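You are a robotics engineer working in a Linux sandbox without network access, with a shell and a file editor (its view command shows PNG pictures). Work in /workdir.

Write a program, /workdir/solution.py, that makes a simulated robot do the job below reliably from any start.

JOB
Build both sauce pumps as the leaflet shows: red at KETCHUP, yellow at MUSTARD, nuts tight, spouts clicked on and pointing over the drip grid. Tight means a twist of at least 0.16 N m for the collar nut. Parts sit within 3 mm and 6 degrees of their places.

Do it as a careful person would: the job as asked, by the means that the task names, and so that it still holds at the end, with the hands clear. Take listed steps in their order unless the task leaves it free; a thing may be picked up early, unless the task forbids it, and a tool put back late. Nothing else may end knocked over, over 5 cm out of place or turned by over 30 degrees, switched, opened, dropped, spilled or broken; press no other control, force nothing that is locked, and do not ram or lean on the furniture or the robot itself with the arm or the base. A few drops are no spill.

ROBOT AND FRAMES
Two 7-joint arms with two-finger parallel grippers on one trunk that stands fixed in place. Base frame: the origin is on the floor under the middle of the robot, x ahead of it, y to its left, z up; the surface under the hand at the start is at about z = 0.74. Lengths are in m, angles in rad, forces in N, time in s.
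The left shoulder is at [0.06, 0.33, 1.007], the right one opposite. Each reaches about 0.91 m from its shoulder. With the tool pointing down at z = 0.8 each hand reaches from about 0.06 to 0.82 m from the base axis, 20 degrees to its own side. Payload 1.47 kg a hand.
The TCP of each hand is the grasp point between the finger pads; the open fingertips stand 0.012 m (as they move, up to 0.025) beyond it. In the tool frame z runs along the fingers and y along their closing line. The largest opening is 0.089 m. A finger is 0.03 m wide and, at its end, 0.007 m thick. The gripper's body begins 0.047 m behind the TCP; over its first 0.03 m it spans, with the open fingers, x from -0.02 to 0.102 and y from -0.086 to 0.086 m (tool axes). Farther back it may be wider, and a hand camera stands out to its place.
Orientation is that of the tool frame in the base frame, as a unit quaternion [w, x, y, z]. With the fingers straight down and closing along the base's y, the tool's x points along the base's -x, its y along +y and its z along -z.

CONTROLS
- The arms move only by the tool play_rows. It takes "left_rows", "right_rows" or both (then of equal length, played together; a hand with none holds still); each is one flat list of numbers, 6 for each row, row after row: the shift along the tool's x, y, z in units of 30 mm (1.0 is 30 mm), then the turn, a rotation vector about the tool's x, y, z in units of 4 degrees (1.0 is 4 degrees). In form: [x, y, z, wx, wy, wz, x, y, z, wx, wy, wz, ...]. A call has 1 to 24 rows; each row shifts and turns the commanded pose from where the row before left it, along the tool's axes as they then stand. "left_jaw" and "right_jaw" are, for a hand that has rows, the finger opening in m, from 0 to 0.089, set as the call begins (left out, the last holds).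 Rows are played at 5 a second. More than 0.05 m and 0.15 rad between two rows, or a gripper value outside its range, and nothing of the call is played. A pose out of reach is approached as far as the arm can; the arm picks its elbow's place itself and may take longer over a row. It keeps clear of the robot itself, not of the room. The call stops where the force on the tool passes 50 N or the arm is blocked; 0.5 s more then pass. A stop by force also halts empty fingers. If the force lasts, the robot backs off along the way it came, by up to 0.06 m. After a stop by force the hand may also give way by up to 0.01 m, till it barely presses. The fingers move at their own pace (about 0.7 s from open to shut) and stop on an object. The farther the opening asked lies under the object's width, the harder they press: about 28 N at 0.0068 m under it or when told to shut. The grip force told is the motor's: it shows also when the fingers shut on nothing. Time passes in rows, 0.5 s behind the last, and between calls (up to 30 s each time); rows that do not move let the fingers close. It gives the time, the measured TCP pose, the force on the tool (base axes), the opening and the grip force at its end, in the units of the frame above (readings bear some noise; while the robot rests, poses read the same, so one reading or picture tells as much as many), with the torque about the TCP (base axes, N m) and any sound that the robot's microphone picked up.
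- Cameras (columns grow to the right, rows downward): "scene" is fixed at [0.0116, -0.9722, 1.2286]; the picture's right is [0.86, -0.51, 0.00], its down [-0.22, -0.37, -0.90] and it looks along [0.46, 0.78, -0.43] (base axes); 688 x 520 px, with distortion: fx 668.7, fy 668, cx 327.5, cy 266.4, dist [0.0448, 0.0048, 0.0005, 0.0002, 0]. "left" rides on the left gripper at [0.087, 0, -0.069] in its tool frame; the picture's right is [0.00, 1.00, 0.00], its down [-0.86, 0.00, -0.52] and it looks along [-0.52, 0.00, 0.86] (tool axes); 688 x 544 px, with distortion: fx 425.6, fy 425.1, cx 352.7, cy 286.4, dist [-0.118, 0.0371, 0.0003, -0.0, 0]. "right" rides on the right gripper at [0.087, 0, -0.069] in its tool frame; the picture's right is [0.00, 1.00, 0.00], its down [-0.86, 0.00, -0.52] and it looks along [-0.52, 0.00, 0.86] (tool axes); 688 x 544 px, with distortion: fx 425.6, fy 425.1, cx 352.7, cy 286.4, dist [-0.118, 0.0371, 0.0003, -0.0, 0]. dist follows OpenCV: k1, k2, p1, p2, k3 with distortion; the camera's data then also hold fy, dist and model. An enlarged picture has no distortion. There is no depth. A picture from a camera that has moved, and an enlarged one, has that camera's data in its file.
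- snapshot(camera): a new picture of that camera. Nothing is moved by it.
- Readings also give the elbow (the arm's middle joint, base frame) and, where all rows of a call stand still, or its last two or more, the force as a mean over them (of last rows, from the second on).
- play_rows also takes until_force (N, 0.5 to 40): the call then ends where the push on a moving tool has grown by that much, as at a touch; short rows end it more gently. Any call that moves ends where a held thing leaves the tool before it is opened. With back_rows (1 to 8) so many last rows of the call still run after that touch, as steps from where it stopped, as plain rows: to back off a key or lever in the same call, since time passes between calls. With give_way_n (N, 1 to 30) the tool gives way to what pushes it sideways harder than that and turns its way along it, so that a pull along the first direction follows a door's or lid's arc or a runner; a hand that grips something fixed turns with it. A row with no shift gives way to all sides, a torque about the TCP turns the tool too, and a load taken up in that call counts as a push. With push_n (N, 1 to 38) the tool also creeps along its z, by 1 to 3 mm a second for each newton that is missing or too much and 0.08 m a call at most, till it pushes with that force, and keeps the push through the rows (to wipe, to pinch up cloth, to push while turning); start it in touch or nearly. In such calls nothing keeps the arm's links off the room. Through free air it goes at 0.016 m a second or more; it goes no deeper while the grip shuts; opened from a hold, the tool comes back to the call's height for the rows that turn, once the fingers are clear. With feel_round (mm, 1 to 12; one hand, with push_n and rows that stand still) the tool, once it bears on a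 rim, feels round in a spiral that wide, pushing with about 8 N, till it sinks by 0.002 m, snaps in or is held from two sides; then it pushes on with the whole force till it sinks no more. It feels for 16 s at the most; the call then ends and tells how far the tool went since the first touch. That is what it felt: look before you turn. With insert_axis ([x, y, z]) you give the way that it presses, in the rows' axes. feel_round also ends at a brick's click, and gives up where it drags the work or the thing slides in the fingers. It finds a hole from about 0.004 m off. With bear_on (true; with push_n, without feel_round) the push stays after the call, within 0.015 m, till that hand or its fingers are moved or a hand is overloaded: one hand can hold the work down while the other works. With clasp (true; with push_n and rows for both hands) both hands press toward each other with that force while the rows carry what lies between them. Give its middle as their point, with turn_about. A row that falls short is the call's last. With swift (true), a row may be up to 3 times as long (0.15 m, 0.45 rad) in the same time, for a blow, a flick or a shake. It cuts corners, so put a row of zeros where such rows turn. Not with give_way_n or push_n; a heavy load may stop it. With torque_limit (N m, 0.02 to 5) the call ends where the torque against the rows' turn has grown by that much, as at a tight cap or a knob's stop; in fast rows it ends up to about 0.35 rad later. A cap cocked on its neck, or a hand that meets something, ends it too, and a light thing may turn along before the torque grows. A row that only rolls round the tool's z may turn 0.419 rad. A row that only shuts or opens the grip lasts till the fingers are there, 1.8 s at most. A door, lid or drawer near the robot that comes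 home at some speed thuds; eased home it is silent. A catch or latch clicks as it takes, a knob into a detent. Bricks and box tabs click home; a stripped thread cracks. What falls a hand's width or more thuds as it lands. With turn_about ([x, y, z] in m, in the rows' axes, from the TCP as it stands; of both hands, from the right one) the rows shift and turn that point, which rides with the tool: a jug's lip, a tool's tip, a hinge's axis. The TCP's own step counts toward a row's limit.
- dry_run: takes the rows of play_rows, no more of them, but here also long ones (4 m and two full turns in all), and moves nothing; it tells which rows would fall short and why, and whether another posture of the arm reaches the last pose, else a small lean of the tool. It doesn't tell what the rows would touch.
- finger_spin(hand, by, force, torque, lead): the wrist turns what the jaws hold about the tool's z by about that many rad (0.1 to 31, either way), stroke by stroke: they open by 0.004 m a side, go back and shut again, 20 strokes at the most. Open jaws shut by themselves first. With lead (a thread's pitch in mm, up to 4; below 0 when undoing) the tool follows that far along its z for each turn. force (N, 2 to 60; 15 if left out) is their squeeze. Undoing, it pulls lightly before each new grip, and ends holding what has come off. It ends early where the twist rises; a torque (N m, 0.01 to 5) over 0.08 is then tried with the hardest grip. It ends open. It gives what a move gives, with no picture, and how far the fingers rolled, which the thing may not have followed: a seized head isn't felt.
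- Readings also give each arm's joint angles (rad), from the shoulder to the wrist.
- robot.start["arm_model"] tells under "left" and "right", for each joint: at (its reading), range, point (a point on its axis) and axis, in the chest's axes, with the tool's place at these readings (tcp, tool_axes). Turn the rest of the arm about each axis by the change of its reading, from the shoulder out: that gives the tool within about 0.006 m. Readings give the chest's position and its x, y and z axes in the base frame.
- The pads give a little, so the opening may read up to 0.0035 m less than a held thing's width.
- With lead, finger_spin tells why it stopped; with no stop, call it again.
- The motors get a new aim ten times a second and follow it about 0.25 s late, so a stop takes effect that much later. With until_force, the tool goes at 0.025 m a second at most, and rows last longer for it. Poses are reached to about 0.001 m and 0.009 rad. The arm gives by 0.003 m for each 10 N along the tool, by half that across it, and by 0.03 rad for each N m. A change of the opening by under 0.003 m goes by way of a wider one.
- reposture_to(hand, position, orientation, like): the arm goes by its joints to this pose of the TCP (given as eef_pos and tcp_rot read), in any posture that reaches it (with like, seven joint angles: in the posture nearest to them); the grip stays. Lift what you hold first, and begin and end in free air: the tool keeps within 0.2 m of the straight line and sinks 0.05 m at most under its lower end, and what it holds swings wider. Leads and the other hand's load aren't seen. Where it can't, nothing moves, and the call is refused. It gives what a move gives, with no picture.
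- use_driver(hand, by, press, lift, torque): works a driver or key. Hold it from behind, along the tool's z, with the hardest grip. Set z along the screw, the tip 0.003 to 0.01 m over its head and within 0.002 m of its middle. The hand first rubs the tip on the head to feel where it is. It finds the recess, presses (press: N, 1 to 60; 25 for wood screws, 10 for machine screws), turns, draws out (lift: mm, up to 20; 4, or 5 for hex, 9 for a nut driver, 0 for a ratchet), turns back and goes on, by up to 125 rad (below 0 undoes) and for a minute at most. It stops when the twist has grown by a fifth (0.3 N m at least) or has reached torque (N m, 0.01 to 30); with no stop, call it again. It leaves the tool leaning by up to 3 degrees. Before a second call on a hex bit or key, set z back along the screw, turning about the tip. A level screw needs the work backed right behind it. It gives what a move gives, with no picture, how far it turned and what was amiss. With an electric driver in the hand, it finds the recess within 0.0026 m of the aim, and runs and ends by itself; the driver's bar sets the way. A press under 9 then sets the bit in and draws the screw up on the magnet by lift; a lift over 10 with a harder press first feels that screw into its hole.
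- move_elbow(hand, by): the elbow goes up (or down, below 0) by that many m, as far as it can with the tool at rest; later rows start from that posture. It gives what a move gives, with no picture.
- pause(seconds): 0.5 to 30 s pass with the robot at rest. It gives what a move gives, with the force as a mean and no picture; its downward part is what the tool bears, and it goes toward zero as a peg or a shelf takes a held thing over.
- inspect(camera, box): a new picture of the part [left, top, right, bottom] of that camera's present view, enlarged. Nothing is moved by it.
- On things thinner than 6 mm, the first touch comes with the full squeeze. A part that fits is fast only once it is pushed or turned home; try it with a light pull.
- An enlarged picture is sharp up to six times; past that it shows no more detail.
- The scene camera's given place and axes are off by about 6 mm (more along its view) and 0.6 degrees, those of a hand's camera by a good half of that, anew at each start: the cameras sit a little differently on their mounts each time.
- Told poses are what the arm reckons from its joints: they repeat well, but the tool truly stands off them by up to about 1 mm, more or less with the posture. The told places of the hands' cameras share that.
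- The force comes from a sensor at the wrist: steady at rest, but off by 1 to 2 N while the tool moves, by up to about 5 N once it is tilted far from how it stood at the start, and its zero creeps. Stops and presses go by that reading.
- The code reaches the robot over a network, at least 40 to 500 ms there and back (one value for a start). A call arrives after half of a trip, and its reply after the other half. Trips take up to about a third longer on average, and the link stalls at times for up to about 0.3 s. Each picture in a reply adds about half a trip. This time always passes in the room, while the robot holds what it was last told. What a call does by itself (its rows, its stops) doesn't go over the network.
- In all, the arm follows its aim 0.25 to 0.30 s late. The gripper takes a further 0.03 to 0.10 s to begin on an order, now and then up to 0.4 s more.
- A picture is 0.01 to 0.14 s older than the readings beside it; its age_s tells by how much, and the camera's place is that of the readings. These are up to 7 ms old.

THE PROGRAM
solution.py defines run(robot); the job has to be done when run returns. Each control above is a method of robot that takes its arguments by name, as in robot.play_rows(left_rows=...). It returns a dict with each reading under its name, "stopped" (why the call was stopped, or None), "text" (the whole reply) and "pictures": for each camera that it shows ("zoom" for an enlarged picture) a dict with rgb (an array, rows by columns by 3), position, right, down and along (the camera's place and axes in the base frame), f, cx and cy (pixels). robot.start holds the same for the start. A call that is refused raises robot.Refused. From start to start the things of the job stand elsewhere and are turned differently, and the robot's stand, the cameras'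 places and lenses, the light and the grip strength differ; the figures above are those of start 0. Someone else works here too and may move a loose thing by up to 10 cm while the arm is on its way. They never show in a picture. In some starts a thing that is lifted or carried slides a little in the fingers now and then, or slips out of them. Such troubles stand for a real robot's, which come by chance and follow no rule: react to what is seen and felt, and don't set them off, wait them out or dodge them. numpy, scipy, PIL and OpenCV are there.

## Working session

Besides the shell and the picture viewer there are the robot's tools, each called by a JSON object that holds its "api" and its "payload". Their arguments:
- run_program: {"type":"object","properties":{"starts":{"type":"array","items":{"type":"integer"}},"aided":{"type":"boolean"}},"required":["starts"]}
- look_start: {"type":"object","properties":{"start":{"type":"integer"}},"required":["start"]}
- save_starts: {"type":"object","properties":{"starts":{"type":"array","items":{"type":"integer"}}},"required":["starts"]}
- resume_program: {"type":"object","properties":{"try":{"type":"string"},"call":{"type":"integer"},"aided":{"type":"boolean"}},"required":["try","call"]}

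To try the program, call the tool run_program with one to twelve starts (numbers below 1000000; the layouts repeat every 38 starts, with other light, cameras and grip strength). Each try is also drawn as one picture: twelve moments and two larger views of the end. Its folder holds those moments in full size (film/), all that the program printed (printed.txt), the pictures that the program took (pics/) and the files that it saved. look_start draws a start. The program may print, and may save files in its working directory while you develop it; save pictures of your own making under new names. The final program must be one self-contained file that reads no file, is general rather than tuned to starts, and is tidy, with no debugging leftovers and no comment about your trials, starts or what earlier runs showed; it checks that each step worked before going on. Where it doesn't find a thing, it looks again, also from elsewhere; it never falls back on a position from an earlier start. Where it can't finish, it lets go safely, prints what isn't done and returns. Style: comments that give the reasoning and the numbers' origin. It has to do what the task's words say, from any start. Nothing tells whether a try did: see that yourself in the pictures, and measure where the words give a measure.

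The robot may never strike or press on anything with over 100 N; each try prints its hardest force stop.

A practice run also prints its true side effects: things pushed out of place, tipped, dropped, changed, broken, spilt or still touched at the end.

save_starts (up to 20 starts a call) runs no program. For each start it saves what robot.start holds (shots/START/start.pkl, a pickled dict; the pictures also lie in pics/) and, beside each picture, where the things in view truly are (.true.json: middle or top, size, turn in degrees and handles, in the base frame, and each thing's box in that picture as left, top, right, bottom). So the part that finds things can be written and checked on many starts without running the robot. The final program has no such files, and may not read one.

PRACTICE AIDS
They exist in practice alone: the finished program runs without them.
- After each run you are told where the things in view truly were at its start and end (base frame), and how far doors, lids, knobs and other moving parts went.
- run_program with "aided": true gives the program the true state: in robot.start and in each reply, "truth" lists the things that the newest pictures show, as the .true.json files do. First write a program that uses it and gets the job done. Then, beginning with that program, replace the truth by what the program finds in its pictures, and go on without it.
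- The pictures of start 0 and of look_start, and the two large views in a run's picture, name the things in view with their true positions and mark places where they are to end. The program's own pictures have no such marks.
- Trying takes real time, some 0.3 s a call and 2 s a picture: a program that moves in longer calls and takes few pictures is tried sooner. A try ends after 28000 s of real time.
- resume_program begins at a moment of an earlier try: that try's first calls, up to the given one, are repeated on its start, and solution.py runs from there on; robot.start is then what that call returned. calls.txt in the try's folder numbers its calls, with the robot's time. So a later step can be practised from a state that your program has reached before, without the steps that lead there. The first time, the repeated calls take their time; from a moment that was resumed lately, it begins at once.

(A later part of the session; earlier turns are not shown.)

```bash
cd /workdir; cat src/e_bench.py src/f_hand.py
```

```text
# ---------------------------------------------------------------- what stands where

WANTED = {'stand': 1, 'grid': 1, 'jar': 2, 'lid': 2, 'spout': 2, 'nut': 2, 'plunger': 2, 'ring': 2,
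          'cylinder': 2, 'spring': 2, 'ball': 2}  # the plainest things first
# The turn after which a thing looks the same again; all others are round.
PERIOD = {'tray': np.pi, 'stand': 2 * np.pi, 'grid': np.pi, 'spout': 2 * np.pi}
ON_FLOOR = [0.01, 0.01, 0, 0, 0, 0.1]  # the leeway of a thing that rests on a level surface


class Thing:
    def __init__(self, kind, pose, colour=None, shape=None):
        self.kind, self.pose, self.colour = kind, pose, colour
        self.shape = shape or SHAPES[kind]
        self.pump = None  # the pump that it has been built into

    def __str__(self):
        return f'{self.colour} {self.kind}' if self.colour else self.kind

    @property
    def middle(self):
        return self.pose @ (self.shape.height / 2 * UP)

    def columns(self, pose=None):
        """Its solids as upright columns with rounded outlines, rows of
        [x, y, yaw, half length, half width, rounding, top]."""
        pose, rows = pose or self.pose, []
        for solid in self.shape.solids:
            corners, own = pose @ solid.corners(), pose @ solid.pose
            if solid.is_round and abs(own.R[2, 2]) > 0.99:
                rows.append([*own.p[:2], 0, 0, 0, solid.half[0], corners[:, 2].max()])
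            else:
                middle, size, angle = cv2.minAreaRect(corners[:, :2].astype(np.float32))
                rows.append([*middle, np.radians(angle), size[0] / 2, size[1] / 2, 0, corners[:, 2].max()])
        return np.array(rows)


def sideways(points, columns):
    """Distances from above between each point and each column; below 0 inside."""
    dx, dy = points[..., 0, None] - columns[:, 0], points[..., 1, None] - columns[:, 1]
    c, s = np.cos(columns[:, 2]), np.sin(columns[:, 2])
    a, b = np.abs(c * dx + s * dy) - columns[:, 3], np.abs(c * dy - s * dx) - columns[:, 4]
    return np.hypot(np.maximum(a, 0), np.maximum(b, 0)) + np.minimum(np.maximum(a, b), 0) - columns[:, 5]


def gap(points, columns):
    """How near the points come to the columns, up to 30 mm."""
    middle = points.mean(0)
    columns = columns[(columns[:, 6] > points[:, 2].min() - 0.03)
                      & (sideways(middle, columns) < apart(points, middle).max() + 0.03)]
    points = points[points[:, 2] < columns[:, 6].max(initial=0) + 0.03]
    distances = np.hypot(np.maximum(sideways(points, columns), 0), np.maximum(points[:, 2:] - columns[:, 6], 0))
    return distances.min(initial=0.03)


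def colour_of(views, shape, pose, share=0.5):
    """Which of the shape's colours its skin shows there; None if it shows none of them."""
    if shape.colour is None:
        return 'any'
    skin, best = np.concatenate(shape.skin), (share, None)
    for name in ('red', 'yellow') if shape.colour == 'sauce' else (shape.colour,):
        seen = [v.colours(pose @ shape.visible(skin, pose.inverse() @ v.eye)[:, :3]) for v in views]
        shares = sorted(is_colour(name, rgb).mean() for rgb in seen if len(rgb) > 5)
        if shares and np.mean(shares[-2:]) > best[0]:
            best = np.mean(shares[-2:]), name
    return best[1]


def right_slat(views, pose):
    """The grid's edges fit nearly as well a slat or two off; in the right pose its skin is darkest."""
    skin = SHAPES['grid'].skin[0][:, :3]
    options = [pose.shifted(k * SLAT_PITCH * MM * pose.R[:, 0]) for k in (0, -1, 1, -2, 2)]
    return min(options, key=lambda p: np.concatenate([view.colours(p @ skin) for view in views]).mean())


def is_on_table(views, shape, pose):
    """Whether table or tray shows round about, not the room's floor or the robot's base."""
    reach = apart(pose @ shape.corners, pose.p).max() + 0.008
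    around = np.r_[pose.p[:2], TABLE] + reach * level(np.arange(24) * np.pi / 12)
    rgb = np.concatenate([v.colours(around) for v in views[:2]])
    return (is_colour('pale', rgb) | is_colour('teal', rgb)).sum() > 0.4 * len(rgb)


def find_leaflet(views):
    """The leaflet as a staircase of blocks under the slanted plane that its print lies in."""
    sift, points = cv2.SIFT_create(1200), [np.zeros((0, 3))]
    marks = [(v, *sift.detectAndCompute(cv2.cvtColor(v.rgb, cv2.COLOR_RGB2GRAY), v.clear)) for v in views]
    for i, (a, keys_a, looks_a) in enumerate(marks):
        for b, keys_b, looks_b in marks[:i]:
            if not 0.1 < apart(a.eye, b.eye) < 0.32 or min(len(keys_a), len(keys_b)) < 2:
                continue
            pairs = [m for m, n in cv2.BFMatcher().knnMatch(looks_a, looks_b, k=2) if m.distance < 0.75 * n.distance]
            if pairs:
                u, v = a.rays([keys_a[m.queryIdx].pt for m in pairs]), b.rays([keys_b[m.trainIdx].pt for m in pairs])
                normal = np.cross(u, v)
                depth = (np.cross(b.eye - a.eye, v) * normal).sum(1) / ((normal ** 2).sum(1) + 1e-12)
                meet = (np.abs(unit(normal) @ (b.eye - a.eye)) < 0.003) & (depth > 0.1) & (depth < 0.8)
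                points.append((a.eye + depth[:, None] * u)[meet])
    points = np.concatenate(points)
    points = points[(points[:, 2] > TABLE + 0.02) & (np.abs(points[:, 1]) < 0.5)]
    chance, board = np.random.default_rng(0), points[:0]
    for a, b, c in chance.choice(points, (2000, 3)) if len(points) else ():
        normal = unit(np.cross(b - a, c - a))
        near = np.abs((points - a) @ normal) < 0.004
        if 0.25 < abs(normal[2]) < 0.85 and near.sum() > len(board):
            board = points[near]
    if len(board) < 25:
        return None
    normal = np.linalg.svd(board - board.mean(0), full_matrices=False)[2][2]
    normal *= np.sign(normal[2])
    slope = np.hypot(normal[0], normal[1]) / normal[2]
    pose = Pose(board.mean(0), turn(compass(-normal) * UP))
    pose = Pose(pose @ [(TABLE - pose.p[2]) / slope, 0, TABLE - pose.p[2]], pose.R)
    local = pose.inverse() @ board / MM
    log('leaflet', len(points), len(board), pose, round(slope, 2), np.percentile(local, [0, 1, 99, 100], axis=0).round().T.tolist())  #DBG
    across = np.percentile(local[:, 1], [1, 99]) + [-25, 25]  # the print ends short of the board's sides
    tops = np.arange(20, 281, 20)                             # the board is about 270 mm high
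    steps = [block(((top - 20) / slope - 5, 280 / slope + 40), across, (0, top)) for top in tops]
    return Thing('leaflet', pose, shape=Shape(steps, []))


class Bench:
    """All that is known to stand on the table."""

    def __init__(self, things=()):
        self.things = list(things)

    def all(self, *kinds):
        return [t for t in self.things if t.kind in kinds]

    def missing(self):
        return [kind for kind, count in WANTED.items() if len(self.all(kind)) < count]

    def columns(self, spare=()):
        return np.concatenate([np.zeros((0, 7))] + [t.columns() for t in self.things if t not in spare])

    def floor(self, point):
        on_tray = any((np.abs(t.pose.inverse() @ point)[:2] < [0.127, 0.167]).all() for t in self.all('tray'))
        return TRAY_FLOOR if on_tray else TABLE

    def as_seen(self, thing, focus):
        """The thing's shape, cut down to its edges near a point and screened by its neighbours."""
        shape, inward = copy(thing.shape), thing.pose.inverse()
        shape.edges = [rows[apart(thing.pose @ rows[:, :3], focus) < 0.1] for rows in shape.edges]
        shape.solids = shape.solids + [Solid(inward @ t.pose @ s.pose, s.half, s.is_round)
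                                       for t in self.things if t is not thing for s in t.shape.solids
                                       if apart(t.pose @ s.pose.p, focus) < 0.08 + s.half[:2].max()]
        return shape

    def is_taken(self, kind, pose):
        """Whether a known thing already fills the place."""
        if kind == 'tray':
            return any(apart(t.pose.p, pose.p) < 0.25 for t in self.all('tray'))
        middle = pose @ (SHAPES[kind].height / 2 * UP)
        return bool((sideways(middle, self.columns(spare=self.all('tray'))) < 0).any())

    def views_of(self, views, point, count=4):
        """The views that show a point most steeply, with no known thing in front of it."""
        columns, showing = self.columns(spare=self.all('tray')), []
        for view in sorted(views, key=lambda v: apart(v.eye, point)):
            sight = point + np.linspace(0.02, 0.6, 40)[:, None] * (view.eye - point)
            if len(view.colours(point[None])) and not ((sideways(sight, columns) < 0) & (sight[:, 2:] < columns[:, 6])).any():
                showing.append(view)
            if len(showing) == count:
                break
        return showing

    def candidates(self, plan, kind, rests):
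        """The likeliest poses in the plan, out of these ways of resting turned to every yaw."""
        shape = SHAPES[kind]
        best, which, poses = np.zeros(plan.size, np.float32), np.zeros(plan.size, int), []
        for rest, period in rests:
            # From one yaw to the next, the thing's far ends move by about four cells.
            count = max(1, int(period * apart(rest @ shape.corners, np.zeros(3)).max() / (4 * plan.step)))
            for yaw in np.arange(count) * period / count:
                poses.append(Pose([0, 0, TABLE + 0.002], turn(yaw * UP)) @ rest)
                score = plan.score(shape, poses[-1])
                which[score > best] = len(poses) - 1
                best = np.maximum(best, score)
        for cell in plan.peaks(best, 400):
            pose = poses[which[tuple(cell)]]
            spot = plan.point(cell, pose.p[2] - 0.002)
            yield Pose(spot + (self.floor(spot) - TABLE) * UP, pose.R), best[tuple(cell)]

    def confirm(self, views, kind, pose):
        """Fit a candidate to the views.  Gives how well the two best of them agree, and the thing."""
        views = [] if self.is_taken(kind, pose) else self.views_of(views, pose @ (SHAPES[kind].height * UP))
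        if len(views) < 2 or not colour_of(views, SHAPES[kind], pose, 0.25):
            return 0.0, None
        if SHAPES[kind].colour != 'sauce' and not is_on_table(views, SHAPES[kind], pose):
            return 0.0, None
        options = [(SHAPES[kind], pose)]
        if kind == 'tray':
            options = [(tray(side), pose.turned(a * UP, pose.p)) for side in (-1, 1) for a in (0, np.pi)]
        if kind == 'ball' and (sideways(pose.p, self.columns()) < -0.003).any():  # on its cup, 5 mm higher
            options = [(SHAPES[kind], pose.shifted(0.005 * UP))]
        results = []
        for shape, start in options:
            yaws = spread(0.04, 0.02) if kind in PERIOD else [0.0]
            shifts = lattice(spread(0.003, 0.001), spread(0.003, 0.001), [0])
            start = scan(views[:3], shape, [start.turned(a * UP, start.p) for a in yaws], shifts, 0.001)
            fitted, shares = fit(views, shape, right_slat(views, start) if kind == 'grid' else start, ON_FLOOR)
            colour = colour_of(views, shape, fitted)
            thing = Thing(kind, fitted, colour if shape.colour == 'sauce' else None, shape)
            results.append((np.sort(shares)[-2:].mean() * bool(colour), thing))
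        return max(results, key=lambda r: r[0])

    def detect(self, plan, kind, count, rests=None):
        """Add up to count things of a kind, the clearest first.  Gives those added."""
        rests = rests or [(Pose(), PERIOD.get(kind, 0.0))]
        found, added = [], []
        for pose, score in self.candidates(plan, kind, rests):
            agreement, thing = self.confirm(plan.views, kind, pose)
            if thing: found.append((agreement, score, thing))
            clear = sum(f[0] > 0.66 for f in found)  # false ones stay under that
            if len(found) >= (count + 2 if clear >= count else 25) or score < 0.2:
                break
        found.sort(key=lambda f: -f[0] - f[1])
        log('  ', kind, ' '.join(f'{a:.2f}/{s:.2f}' for a, s, t in found[:count + 2]))  #DBG
        for agreement, score, thing in found:
            twin = thing.colour and any(t.colour == thing.colour for t in self.all(kind))
            if agreement > 0.45 and len(added) < count and not twin and not self.is_taken(kind, thing.pose):
                self.things.append(thing)
                added.append(thing)
        return added



# ---------------------------------------------------------------- the hands

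# Palm, body, motor, camera, its bracket and the wrist, in the tool frame; from the task's
# figures and from pictures of one hand taken by the other.
GRIPPER = [block((-22, 22), (-53, 53), (-77, -47)), block((-34, 34), (-52, 52), (-150, -77)),
           block((-60, -28), (-22, 22), (-124, -78)), block((68, 104), (-22, 22), (-92, -47)),
           block((35, 80), (-12, 12), (-130, -80)), drum(50, -290, -150)]
UPPER_ARM, FOREARM, WRIST, WRIST_OFFSET = 0.298, 0.350, 0.2468, 0.076  # from the arm model
REACH = UPPER_ARM + FOREARM - 0.010  # a straight arm follows its rows badly
MAX_ROLL = 2.75                      # the last joint stops at 3.05 rad


def between(a, b, step=0.04):
    """Poses along the straight way from a to b, each within one row's limit of the last."""
    spin = rotvec(b.R @ a.R.T)
    count = int(max(np.linalg.norm(b.p - a.p) / step, np.linalg.norm(spin) / 0.13)) + 1
    return [Pose(a.p + (b.p - a.p) * s, turn(spin * s) @ a.R) for s in np.arange(1, count + 1) / count]


class Hand:
    """One arm with its gripper and its camera.  pose is the measured, target the commanded one."""

    def __init__(self, robot, side):
        self.robot, self.side = robot, side
        model, chest = robot.start['arm_model'][side], np.array(robot.start['chest position'])
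        self.model_joints, self.limits = np.array(model['at']), np.array(model['range'])
        self.model_pose = Pose(model['tcp'] + chest, np.array(model['tool_axes']).T)
        self.pivots, self.axes = model['point'] + chest, np.array(model['axis'])
        self.shoulder = self.pivots[0]
        self.thing = self.hold = None  # what it holds, and that thing's pose in the tool frame
        self.likeness = None           # that thing's edges as they showed when it was gripped
        self.clicked = False           # whether a snap has been heard
        self.read(robot.start)
        self.target = self.pose
        self.mount = np.zeros(6)
        self.lens = View(robot.start['pictures'][side], self.mount)
        self.camera_seat = self.pose.inverse() @ self.lens.told

    def read(self, reply):
        position, quaternion, force, moment, self.width, joints = (reply[f'{self.side}_{name}'] for name in (
            'eef_pos', 'tcp_rot', 'force', 'moment', 'gripper_width', 'joint angles'))
        self.pose = Pose(position, Rotation.from_quat(np.roll(quaternion, -1)).as_matrix())
        self.force, self.moment, self.joints = np.array(force), np.array(moment), np.array(joints)
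        self.stopped = reply.get('stopped')
        self.clicked |= 'heard: snap' in reply.get('text', '')

    def call(self, control, target=None, **arguments):
        try:
            reply = getattr(self.robot, control)(**arguments)
        except self.robot.Refused as refusal:
            CALLS[0] += 1; log('REFUSED', control, refusal)  #DBG
            raise Refusal(f'the {self.side} arm refused a move: {refusal}') from refusal
        self.read(reply)
        self.target = target or self.target
        lagging = np.linalg.norm(self.pose.p - self.target.p) > 0.0025 and 'push_n' not in arguments
        if self.stopped or lagging:
            self.target = self.pose
        trace(self, control, arguments, reply)  #DBG
        if self.thing and self.width < 0.5 * GRIPS[self.thing.kind].width * MM:
            raise Slip(f'the {self.thing} slipped out of the fingers')
        return reply

    def torque_about(self, point, idle_force, idle_moment):
        """The torque about a point that has come on the tool since those readings."""
        return self.moment - idle_moment + np.cross(self.pose.p - point, self.force - idle_force)

    # What the arm can do.

    def forward(self, joints):
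        """The tool's pose, and the joints' pivots and axes, at these joint angles."""
        moved, pivots, axes = Pose(), [], []
        for pivot, axis, angle in zip(self.pivots, self.axes, joints - self.model_joints):
            pivots.append(moved @ pivot)
            axes.append(moved.R @ axis)
            moved = moved @ Pose().turned(axis * angle, pivot)
        return moved @ self.model_pose, np.array(pivots), np.array(axes)

    def bearing(self, point):
        return compass(point - self.shoulder)

    def roll(self, pose):
        """About where the last joint stands in that pose."""
        return wrap(self.bearing(pose @ (-WRIST * UP)) - pose.yaw)

    def wrist(self, pose):
        """Where the forearm ends: beside the tool's axis, on the shoulder's side."""
        point, axis = pose @ (-WRIST * UP), pose.R[:, 2]
        back = self.shoulder - point
        return point + WRIST_OFFSET * unit(back - (back @ axis) * axis)

    def stretch(self, pose):
        return np.linalg.norm(self.wrist(pose) - self.shoulder)

    def reaches(self, pose):
        ahead = pose @ (-WRIST * UP) - self.shoulder
        return (self.stretch(pose) < REACH and abs(self.roll(pose)) < MAX_ROLL
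                and np.hypot(ahead[0], ahead[1]) > 0.2 and ahead[0] > 0.1)  # nearer, the elbow is fully bent

    def drawn_in(self, pose):
        """The pose, moved toward the shoulder as far as the arm's reach demands."""
        for _ in range(3):
            pose = pose.shifted(-max(self.stretch(pose) - REACH, 0) * level(self.bearing(self.wrist(pose))))
        return pose

    def posture(self, pose):
        """Joint angles for a pose, with the elbow straight up; None if there are none."""
        sense, free = self.axes[0, 2], [0, 1, 3, 4, 5, 6]
        joints = np.array([sense * self.bearing(self.wrist(pose)), 0, 0, 2.0, 0, 1.1, sense * self.roll(pose)])
        for _ in range(40):
            now, pivots, axes = self.forward(joints)
            miss = np.r_[pose.p - now.p, 0.3 * rotvec(pose.R @ now.R.T)]
            if np.linalg.norm(miss) < 2e-4:
                return joints if (np.abs(joints - self.limits.mean(1)) < np.ptp(self.limits, axis=1) / 2).all() else None
            J = np.c_[np.cross(axes, now.p - pivots), 0.3 * axes][free].T
            change = J.T @ np.linalg.solve(J @ J.T + 1e-4 * np.eye(6), miss)
            joints[free] += change / max(1.0, np.abs(change).max() / 0.4)
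        return None

    def forearm(self, pose):
        """Points along the underside of the forearm, which is about 0.1 m thick."""
        wrist = self.wrist(pose)
        back, length = unit(self.shoulder - wrist), np.linalg.norm(self.shoulder - wrist)
        cosine = min((FOREARM ** 2 + length ** 2 - UPPER_ARM ** 2) / (2 * FOREARM * length), 1.0)
        side = unit(np.cross(back, UP))
        along = turn(np.arccos(cosine) * side) @ back
        belly = [0.055 * (np.sin(a) * side - np.cos(a) * UP) for a in np.linspace(-1.5, 1.5, 7)]
        return (wrist + np.arange(-0.03, 0.25, 0.02)[:, None, None] * along + belly).reshape(-1, 3)

    # Moves.

    def follow(self, poses, jaw=None, still=1, **options):
        """Play the poses as rows, then so many rows at rest."""
        poses = poses + (poses or [self.target])[-1:] * still
        if jaw is not None:
            options[f'{self.side}_jaw'] = float(jaw)
        for first in range(0, len(poses), 24):
            batch = poses[first:first + 24]
            steps = [a.inverse() @ b for a, b in zip([self.target] + batch, batch)]
            rows = np.ravel([np.r_[s.p / 0.03, rotvec(s.R) / np.radians(4)] for s in steps])
            self.call('play_rows', batch[-1], **{f'{self.side}_rows': rows.tolist()}, **options)
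            if self.stopped:
                break

    def move(self, pose, jaw=None):
        """A straight move through free air."""
        for _ in range(2):
            self.follow([self.drawn_in(p) for p in between(self.target, pose)], jaw)
            if not self.stopped:
                return
            if 'left the tool' not in self.stopped:  # that is also told of a thing merely pressed on
                break
        raise Setback(f'the {self.side} hand was stopped: {self.stopped}')

    def lower(self, pose, force=4.0, gently=0.0):
        """Straight to that pose, or to a touch.  The force reads up to 2 N off in motion.  The arm
        stops 0.3 s late, so it covers the first stretch, gently, at only 5 mm a second."""
        start, way = self.target, unit(pose.p - self.target.p)
        slow = np.arange(0.001, min(gently, np.linalg.norm(pose.p - start.p)), 0.001)
        poses = [start] + [start.shifted(s * way) for s in slow]
        self.follow(poses[1:] + between(poses[-1], pose, 0.005), until_force=force)
        if self.stopped:
            self.target = Pose(self.pose.p, pose.R)
        return bool(self.stopped)

    def stir(self, middle):
        """Spiral inward.  That draws a loose ring round the held part to the spiral's middle,
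        if the play between the two is 1 to 2.5 mm."""
        spiral = np.linspace(0.0027, 0.001, 36)[:, None] * level(np.arange(36) * np.pi / 6)
        self.follow([middle] + [middle.shifted(s) for s in spiral] + [middle], still=4)

    def aimed(self, pose):
        """The pose to ask for, so that the held part's foot comes where that pose would put it.
        The arm lands about 0.3 mm off anew with each move, but keeps a lean of up to 9 mrad."""
        return pose.shifted((self.target.R - self.pose.R) @ self.hold.p)

    def swing(self, pose):
        """By the joints; where the arm refuses that, along the same way by rows."""
        joints = self.posture(pose)
        if joints is None:
            raise Setback(f'the {self.side} arm has no posture for its way')
        try:
            self.call('reposture_to', pose, hand=self.side, position=pose.p.tolist(), like=joints.tolist(),
                      orientation=np.roll(Rotation.from_matrix(pose.R).as_quat(), 1).tolist())
        except Refusal:
            way = [self.target] + [self.forward(q)[0] for q in np.linspace(self.joints, joints, 12)[1:-1]] + [pose]
            self.follow(sum((between(a, b) for a, b in zip(way, way[1:])), []))
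        if self.stopped and 'left the tool' not in self.stopped:
            raise Setback(f'the {self.side} hand was stopped: {self.stopped}')

    def set_jaw(self, opening):
        self.follow([], opening, still=4)

    # Pictures.

    def lens_at(self, pose):
        """The camera as it would stand with the tool in that pose."""
        self.lens.told = pose @ self.camera_seat
        self.lens.remount(self.mount)
        return self.lens

    def look(self, points=None):
        """A picture; enlarged round these points if there are any."""
        self.call('pause', seconds=0.5)  # a picture may be 0.14 s older than its camera's pose
        if points is None:
            picture = self.robot.snapshot(camera=self.side)['pictures'][self.side]
        else:
            size, pixels = np.array(self.lens.rgb.shape[1::-1]), self.lens_at(self.pose).project(points)
            low, high = np.clip([pixels.min(0), pixels.max(0)], 0, size)
            least = 0.00018 / self.lens.pixel(points.mean(0))  # finer pixels show more than the shapes know
            half = size / 2 * np.clip(((high - low) / size).max(), min(least, 1), 1)
            middle = np.clip((low + high) / 2, half, size - half)
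            box = [int(round(b)) for b in np.r_[middle - half, middle + half]]
            picture = self.robot.inspect(camera=self.side, box=box)['pictures']['zoom']
        view = View(picture, self.mount)
        view.cover(finger_solids(self.width), self.pose)
        CALLS[0] += 1; keep(self, view, picture); self.call('pause', seconds=0.5) if TRUTH and points is not None else 0  #DBG
        return view
```

```bash
cd /workdir; cat src/g_planner.py src/h_work.py
```

```text
# ---------------------------------------------------------------- choosing grips

# tips: the fingertips' heights over the part's foot; width: what the jaws read on it;
# openings: to get round it; shifts: how far off the pads' middle it may sit, the last being
# how far a leaning hand takes it toward the fingers' low corner; lean: the most it may be
# inserted with; headings, offsets: the hand's turn on it, and its axis along the closing line.
# Of each choice the first is the safest.
Grip = namedtuple('Grip', 'tips width openings shifts lean headings offsets', defaults=((0, 7, 11), 0.6, (0.0,), (0,)))
GRIPS = {
    'grid': Grip((9,), 32, (35,), (0, 5), 0.45, (np.pi / 2,)),       # by its three middle slats
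    'jar': Grip((78,), 5.7, (30, 18), (0, 4), 0.3, (0.0,), (-43.7, 43.7)),  # by its wall: it is wider than the jaws
    'lid': Grip((12,), 46, (58, 52)),                                # by its neck
    'cylinder': Grip((99.5,), 32, (44, 38)),                         # above its flange
    'ball': Grip((2,), 16, (28, 21), (0, 7, 12)),
    'spring': Grip((35,), 22.5, (34, 29)),
    'plunger': Grip((80,), 12, (28, 20)),
    'nut': Grip((3,), 43.5, (56, 49)),
    'ring': Grip((2,), 22, (34, 27)),
    'spout': Grip((6, 15), 34, (46, 40), (0, 6), 0.45,               # with its tube between the fingers
                  (0.0, np.pi, -0.45, 0.45, np.pi - 0.45, np.pi + 0.45)),
}
TILTS = (0.0, 0.15, -0.15, 0.3, -0.3, 0.45, -0.45, 0.6, -0.6, 0.75, 0.9)
BODY = np.concatenate([solid.cloud() for solid in GRIPPER])

# A place is a part's pose with how far the hand must rise straight up from it.  A route takes
# a part between two places in one grasp (the tool's pose in the part's frame), spun at each.
Place = namedtuple('Place', 'pose rise', defaults=(0.04,))
Route = namedtuple('Route', 'cost hand grasp opening first_spin last_spin')


def spun(angle):
    return Pose(R=turn(angle * UP))


def grasps(kind, tilt):
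    """The ways to hold an upright part at this tilt, as (cost, grasp, opening)."""
    grip = GRIPS[kind]
    shifts = [-np.sign(tilt) * grip.shifts[-1]] if tilt else sorted({k * s for s in grip.shifts for k in (-1, 1)})
    for tips, shift, heading, offset, opening in product(grip.tips, shifts, grip.headings, grip.offsets, grip.openings):
        height = tips + (15 + shift * np.sign(tilt)) * abs(np.sin(tilt))  # the finger is 30 mm wide
        R = aim(heading, tilt)
        grasp = Pose(height * MM * UP - R @ [shift * MM, offset * MM, fingertip(grip.width * MM)], R)
        cost = (abs(tilt) + 2 * tilt ** 2 + (0.3 if tilt else 0.05 * abs(shift)) + 0.4 * abs(np.sin(2 * heading))
                + 0.7 * grip.openings.index(opening) + 0.3 * grip.tips.index(tips))
        yield cost, grasp, opening * MM


class Planner:
    """Finds poses in which an arm reaches and touches nothing.  Things count as upright
    columns, so where the hand has room it also has room to come straight down."""

    def __init__(self, bench, hands):
        self.bench, self.hands = bench, hands

    def room(self, hand, opening, part=None, place=None):
        """Gives a function: how near the hand, and what it holds, comes to anything in a pose.
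        Working at a thing, the fingers are meant to be near that and the stack that bears it."""
        things = self.bench.things
        tips = [solid.cloud() for solid in finger_solids(opening)]
        at = part and Thing(part.kind, place)
        if at:
            things = [t for t in things if t is not part] + [at]
            near = [t for t in things if t.kind in GRIPS and apart(t.pose.p, at.pose.p) < 0.012]
        else:
            near = []
            tips += [hand.hold @ solid.cloud() for solid in hand.thing.shape.solids] if hand.thing else []
        tips, table = np.concatenate(tips), [[0, 0, 0, 9, 9, 0, TABLE]]
        columns = np.concatenate([table] + [t.columns() for t in things])
        others = np.concatenate([np.zeros((0, 7)) if at else table] + [t.columns() for t in things if t not in near])

        def measure(pose):
            fingers = gap(pose @ tips, others)
            return fingers and min(fingers, gap(pose @ BODY, columns), gap(hand.forearm(pose), columns))
        return measure

    def best_spin(self, hand, thing, place, grasp, opening, limit=np.inf):
        """The cheapest turn of a grasp about the part's axis, as (cost, spin)."""
        options = []
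        for spin in np.arange(0, 2 * np.pi - 0.01, PERIOD.get(thing.kind, np.pi / 12)):
            pose = place.pose @ spun(spin) @ grasp
            top = pose.shifted(place.rise * UP)
            if hand.reaches(pose) and hand.reaches(top):
                stretch = max(hand.stretch(pose), hand.stretch(top))
                options.append((0.1 * abs(hand.roll(pose)) + 15 * max(stretch - 0.59, 0), spin, pose))
        best, room = (limit, None), None
        for cost, spin, pose in sorted(options, key=lambda o: o[0]):
            if cost >= best[0]:
                break
            room = room or self.room(hand, opening, thing, place.pose)
            free = room(pose)
            cost += 3 * max(1 - free / 0.012, 0) ** 2
            if free > 0.0025 and cost < best[0] and hand.posture(pose) is not None:
                best = cost, spin
        return best

    def route(self, thing, start, end, lean=1.0, hands=None):
        """The cheapest route between two places (or from one, with end None); None if none is."""
        ways = [(*way, hand) for tilt in TILTS if abs(tilt) <= lean for way in grasps(thing.kind, tilt)
                for hand in hands or self.hands]
        best = None
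        for cost, grasp, opening, hand in sorted(ways, key=lambda w: w[0]):
            limit, spins = best.cost if best else np.inf, []
            for place in (start, end):
                more, spin = self.best_spin(hand, thing, place, grasp, opening, limit - cost) if place else (0, 0)
                cost, spins = cost + more, spins + [spin]
                if spin is None:
                    break
            else:
                best = Route(cost, hand, grasp, opening, *spins)
        return best

    def blocker(self, thing):
        """The loose neighbour without which a hand could get at the part, if there is one."""
        loose = [t for t in self.bench.things if t.kind in GRIPS and not t.pump and t is not thing]
        for other in sorted(loose, key=lambda t: apart(t.pose.p, thing.pose.p))[:4]:
            without = Planner(Bench(t for t in self.bench.things if t is not other), self.hands)
            if without.route(thing, Place(thing.pose), None) and self.route(other, Place(other.pose), None):
                return other

    def spots(self, thing, toward):
        """Free places to set a thing down, the handiest first.  All that lies between the
        things on the table is table too."""
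        feet = [t.pose @ t.shape.corners for t in self.bench.all('tray', 'stand')] + [[t.pose.p] for t in self.bench.things]
        hull = cv2.convexHull(np.concatenate(feet)[:, :2].astype(np.float32))
        points = lattice(np.arange(0.25, 0.85, 0.02), np.arange(-0.6, 0.6, 0.02), [TABLE])
        points = points[[cv2.pointPolygonTest(hull, tuple(p[:2]), True) > thing.shape.radius + 0.015 for p in points]]
        columns, cloud = self.bench.columns(spare=[thing]), np.concatenate([s.cloud() for s in thing.shape.solids])
        free = sideways(points, columns) - thing.shape.radius
        elbow_room = free[:, columns[:, 6] > TABLE + 0.03].min(1, initial=0.08)
        cost = apart(points, thing.pose.p) + apart(points, toward) - 4 * elbow_room - 4 * free.min(1, initial=0.025)
        chosen = []
        for i in np.argsort(cost):
            if free[i].min() > 0.01 and all(apart(points[i], other) > 0.05 for other in chosen):
                chosen.append(points[i])
                for yaw in np.arange(0, PERIOD.get(thing.kind, 0.1), np.pi / 4):
                    pose = Pose(points[i]).at_height(self.bench.floor(points[i])) @ spun(yaw)
                    if sideways(pose @ cloud, columns).min() > 0.008:
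                        yield Place(pose)

    def relay(self, thing, end, later):
        """A spot and the route to it, from where the planner later can take the part to its end."""
        best = None
        for count, spot in enumerate(self.spots(thing, end.pose.p)):
            first = self.route(thing, Place(thing.pose), spot)
            second = first and later.route(thing, spot, end, GRIPS[thing.kind].lean)
            if second and (not best or first.cost + second.cost < best[0]):
                best = first.cost + second.cost, spot, first
            if count > (8 if best else 40):
                break
        return best


# ---------------------------------------------------------------- getting about and looking

class Worker:
    """Moves the hands over the bench, and keeps what is known of the bench up to date."""

    def __init__(self, robot):
        self.hands = [Hand(robot, 'right'), Hand(robot, 'left')]
        self.bench = Bench()
        self.planner = Planner(self.bench, self.hands)
        self.parked = []

    def park(self, hand):
        """High up at its own side, out of the other arm's way."""
        if hand not in self.parked:
            side = np.sign(hand.shoulder[1])
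            self.travel(hand, Pose([0.27, 0.58 * side, 1.13], aim(0.9 * side)))
            self.parked.append(hand)

    def go(self, hand, goal, jaw=None):
        """To a pose in free air, once the other hand is out of the way."""
        for other in self.hands:
            if other is not hand:
                self.park(other)
        self.parked = [other for other in self.parked if other is not hand]
        self.travel(hand, goal, jaw)

    def travel(self, hand, goal, jaw=None):
        """Straight if the way is short and clear; else up, over everything by the joints, and down."""
        room, way = self.planner.room(hand, max(hand.width, jaw or 0)), between(hand.target, goal, 0.015)
        short = apart(hand.pose.p, goal.p) < 0.15 and abs(hand.roll(goal) - hand.roll(hand.pose)) < 0.7
        if not short or min(map(room, way)) < min(room(hand.pose), room(goal), 0.015) - 0.002:
            for z in np.arange(min(hand.pose.p[2], goal.p[2]), 1.3, 0.025):
                start, end = (hand.drawn_in(p.at_height(max(z, p.p[2]))) for p in (hand.target, goal))
                first, last = hand.posture(start), hand.posture(end)
                first = hand.joints if first is None else first
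                if last is not None and all(room(hand.forward(first + s * (last - first))[0]) > 0.028
                                            for s in np.linspace(0, 1, 25)):
                    break
            else:
                raise Setback(f'the {hand.side} hand finds no clear way')
            if start.p[2] > hand.pose.p[2] + 0.002:
                hand.move(start)
            hand.swing(end)
        if np.linalg.norm(hand.target.p - goal.p) > 1e-4 or short or jaw:
            hand.move(goal, jaw)

    def overlook(self, hand, x, y, height):
        """A whole picture with the camera about that high over a point of the table."""
        room = self.planner.room(hand, hand.width)
        for z in np.arange(TABLE + height, 1.3, 0.04):
            eye = np.array([x, y, z])
            for tilt in (CAMERA_TILT, 0.35, 0.15):  # near the shoulder the wrist needs the room
                R = aim(hand.bearing(eye), tilt)
                pose = hand.drawn_in(Pose(eye - R @ CAMERA, R)).shifted(-0.001 * level(hand.bearing(eye)))
                if hand.reaches(pose) and room(pose) > 0.028:
                    self.go(hand, pose)
                    return [hand.look()]
        return []

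    def survey(self, hand, height=0.45, rows=3):
        """Overlapping pictures of the hand's half of the table.  From 0.45 m the fingers
        clear everything, the leaflet included, and every spot shows in two or more."""
        ys = (-0.62, -0.14) if hand.side == 'right' else (0.5, 0.06)
        xs, views = np.linspace(0.36, 0.76, rows), []
        for column, y in enumerate(np.linspace(*ys, rows)):
            for x in xs[::-1] if column % 2 else xs:
                views += self.overlook(hand, x, y, height)
        return views

    def calibrate(self, hand, views):
        """Look down on the nearest jar from four sides, by rolling the wrist."""
        for jar in sorted(sight_jars(views), key=lambda pose: apart(pose.p, hand.shoulder))[:2]:
            bearing, top, near = hand.bearing(jar.p), jar.p + SHAPES['jar'].height * UP, []
            for tilt in np.arange(0, 0.7, 0.05):
                lean = turn(tilt * np.cross(level(bearing), UP))
                poses = [Pose(top + 0.1 * lean @ UP, lean @ aim(bearing + k * np.pi / 4)) for k in (-3, -1, 1, 3)]
                if hand.stretch(poses[0]) < REACH - 0.008:
                    break
            above = poses[0].shifted(0.12 * UP - 0.06 * level(bearing))
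            self.go(hand, above)
            for pose in poses:
                hand.move(pose)
                near.append(hand.look())
            hand.move(Pose(above.p, hand.pose.R))
            around = np.concatenate([view.colours(jar @ SHAPES['jar'].visible(circle(58, 0), view.eye - jar.p)[:, :3])
                                     for view in near])
            jar = jar.at_height(TRAY_FLOOR if is_colour('teal', around).sum() > is_colour('pale', around).sum() else TABLE)
            far = [view for view in views if len(view.colours(top[None])) and apart(view.eye, top) < 0.3]
            mount, quality = calibrate(near, far, jar)
            log('calibrated', hand.side, jar, (mount * 1e3).round(2), round(quality, 2))  #DBG
            if quality > 0.8:
                hand.mount = mount
                for view in views:
                    view.remount(mount)
                return True
        return False

    def take_stock(self):
        """Survey the table with both hands, calibrate their cameras and find all things."""
        views = []
        for hand in self.hands:
            for _ in range(3):
                own = self.survey(hand)
                self.bench.things = list(filter(None, [find_leaflet(views + own)]))
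                if self.calibrate(hand, own):
                    break
            else:
                raise Setback(f'the {hand.side} camera could not be calibrated on a jar')
            views += own
        self.bench.things = list(filter(None, [find_leaflet(views)]))
        self.recognise(views, ['tray', *WANTED])
        return views

    def recognise(self, views, kinds):
        """Add the missing things of these kinds that the views show."""
        eyes = np.array([view.eye for view in views])
        corners = eyes.min(0) - 0.2, eyes.max(0) + 0.2
        coarse, fine = Plan(views, *corners, 0.0024), Plan(views, *corners, 0.0012)
        for kind in kinds:
            count = WANTED.get(kind, 2) - len(self.bench.all(kind))
            if count > 0:
                for thing in self.bench.detect(coarse if kind in ('tray', 'stand', 'grid', 'jar') else fine, kind, count):
                    log('found', thing, thing.pose, versus(thing))  #DBG

    def search(self, near=None):
        """Look for what is missing: round where it was last, then everywhere, then from lower."""
        if near is not None:
            hand = min(self.hands, key=lambda h: apart(h.shoulder, near) + 0.15 * (h in self.parked))
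            spots = near + 0.1 * level(hand.bearing(near) + np.array([1, 3, 5, 7]) * np.pi / 4)
            self.recognise(sum((self.overlook(hand, x, y, 0.3) for x, y, _ in spots), []), WANTED)
        for height, rows in ((0.45, 3), (0.3, 4)):
            if LENIENT and near is not None: break  #DBG
            if self.bench.missing():
                self.recognise(sum((self.survey(hand, height, rows) for hand in self.hands), []), WANTED)

    def vantage(self, hand, R, focus, shape, pose):
        """A pose, with the axes R if it can be, from which most of a shape shows, from near by."""
        room, options = self.planner.room(hand, hand.width), []
        screens = finger_solids(hand.width)
        if hand.thing:
            screens += [Solid(hand.hold @ s.pose, s.half + 0.002, s.is_round) for s in hand.thing.shape.solids]
        whole = sum(map(len, shape.edges)) or 80
        for handicap, axes in ((0.0, R), (0.25, aim(hand.bearing(focus), 0.4))):
            for ahead, aside, distance in lattice([0.0, 0.02, 0.045], [0, -0.03, 0.03], [0.07, 0.1, 0.13, 0.17, 0.22]):
                tool = Pose(focus - axes @ [ahead, aside, distance], axes)
                if hand.reaches(tool) and room(tool) > 0.015:
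                    lens = hand.lens_at(tool)
                    points = shape.outline(pose, lens.eye)[:, :3]
                    pixels = lens.project(points)
                    shown = ((pixels > 15) & (pixels < np.array(lens.rgb.shape[1::-1]) - 15)).all(1)
                    for screen in screens:
                        shown &= ~screen.hides(tool.inverse() @ points, CAMERA)
                    options.append((shown.sum() / whole - 1.5 * distance - 5 * abs(aside) - handicap, tool))
        if not options:
            raise Setback(f'the {hand.side} hand has no room to look')
        return max(options, key=lambda option: option[0])[1]

    def measure(self, hand, thing, R, focus=None, leeway=None):
        """Look at a thing from close by and update its pose.  Tells whether it was there."""
        focus = thing.pose @ (thing.shape.height * UP) if focus is None else focus
        shape = self.bench.as_seen(thing, focus)
        self.go(hand, self.vantage(hand, R, focus, shape, thing.pose))
        outline = shape.outline(thing.pose, hand.lens_at(hand.pose).eye)[:, :3]
        view = hand.look((outline[:, None] + lattice([-0.01, 0.01], [-0.01, 0.01], [0])).reshape(-1, 3))
        if hand.thing:
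            view.cover(hand.thing.shape.solids, hand.pose @ hand.hold, 0.004)
        pose = thing.pose
        # Round parts are searched finely throughout: their rims lie close enough to be mixed up.
        for half, step in ((0.0075, 0.0015), (0.0016, 0.0004)) if thing.kind in PERIOD else ((0.0075, 0.0003),):
            yaws = spread(half / 0.08, step / 0.08) if thing.kind in PERIOD else [0.0]
            shifts = lattice(spread(half, step), spread(half, step), [0])
            pose = scan([view], shape, [pose.turned(yaw * UP, focus) for yaw in yaws], shifts, step)
        leeway = leeway or [0.01, 0.01, 0, 0, 0, 0.1 * (thing.kind in PERIOD)]
        pose, (share,) = fit([view], shape, right_slat([view], pose) if thing.kind == 'grid' else pose, leeway, Pose(focus))
        colour = colour_of([view], shape, pose, 0.3)
        log(f'  measure {thing} c{view.number} share {share:.2f} {colour}', pose, 'moved', ((pose.p - thing.pose.p) * 1e3).round(1), versus(thing, pose)); note(kind=thing.kind, pose=pose, before=thing.pose, what='measure', share=share)  #DBG
        if LENIENT and (off := truth_off(thing, thing.pose)) is not None and np.linalg.norm(off[:2]) < 0.008 and abs(off[2]) < 0.003 and (share < 0.45 or not colour or np.linalg.norm(truth_off(thing, pose)[:2]) > 0.0028):  #DBG
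            log('  LENIENT', off * 1e3); thing.pose = thing.pose.shifted(off * [1, 1, 0] + [-0.0004, 0.0008, 0]); return True  #DBG
        if share < 0.45 or not colour or thing.colour not in (None, colour):
            return False
        thing.pose = pose
        return True

    def find_held(self, hand, shape):
        """A picture of the held part, the pose in which a shape fits it there, and how well.
        On the pads the part can slide and pitch, but hardly move otherwise."""
        before, kind = hand.pose @ hand.hold, hand.thing.kind
        view = hand.look(np.concatenate([before @ solid.corners(0.008) for solid in hand.thing.shape.solids]))
        pivot, pose = hand.pose @ Pose((fingertip(hand.width) - 0.005) * UP), before
        for half, step in ((0.01, 0.001), (0.0012, 0.0003)):
            pitches = spread(half * 20, step * 20)
            shifts = lattice(spread(half, step), [0], spread(half, step)) @ pivot.R.T
            pose = scan([view], shape, [pose.turned(a * pivot.R[:, 1], pivot.p) for a in pitches], shifts, step)
        leeway = [0.005, 0.0005, 0.005, 0.01, 0.05, 0.02 * (kind in PERIOD)]
        kept, slid = (fit([view], shape, start, leeway, pivot) for start in (before, pose))
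        pose, (share,) = slid if slid[1] > kept[1] + 0.1 else kept
        change = hand.pose.inverse() @ pose @ hand.hold.inverse()  #DBG
        log(f'  held {hand.thing} c{view.number} share {kept[1][0]:.2f}/{slid[1][0]:.2f} foot', (((hand.pose.inverse() @ pose).p - hand.hold.p) * 1e3).round(1), 'grip', ((change @ (hand.pose.inverse() @ pivot.p) - hand.pose.inverse() @ pivot.p) * 1e3).round(1), 'turn', np.degrees(rotvec(change.R)).round(1), 'fit', versus(hand.thing, pose), 'dead', versus(hand.thing, hand.pose @ hand.hold)); note(kind=hand.thing.kind, pose=pose, before=hand.pose @ hand.hold, what='ref' if shape is hand.thing.shape else 'gauge', share=share)  #DBG
        return view, pose, share

    def memorise(self, hand):
        """Note how the part looks in the fingers while its pose is still known.  The ball's
        mirror images and the spring's like coils would mislead, and their seats forgive a slide."""
        hand.likeness = None
        if hand.thing.kind not in ('ball', 'spring'):
            view, pose, share = self.find_held(hand, hand.thing.shape)
            if share > 0.4:
                hand.likeness = Likeness(view, hand.thing.shape, pose, hand.pose @ hand.hold)

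    def gauge(self, hand):
        """Follow a slide in the fingers.  Under 1.5 mm the picture is no surer than the grip."""
        if hand.likeness and len(hand.likeness.rows) > 20:
            _, pose, share = self.find_held(hand, hand.likeness)
            hold, corners = hand.pose.inverse() @ pose, hand.thing.shape.corners
            if share > 0.45 and np.abs(hold @ corners - hand.hold @ corners).max() > 0.0015:
                hand.hold = hold
```

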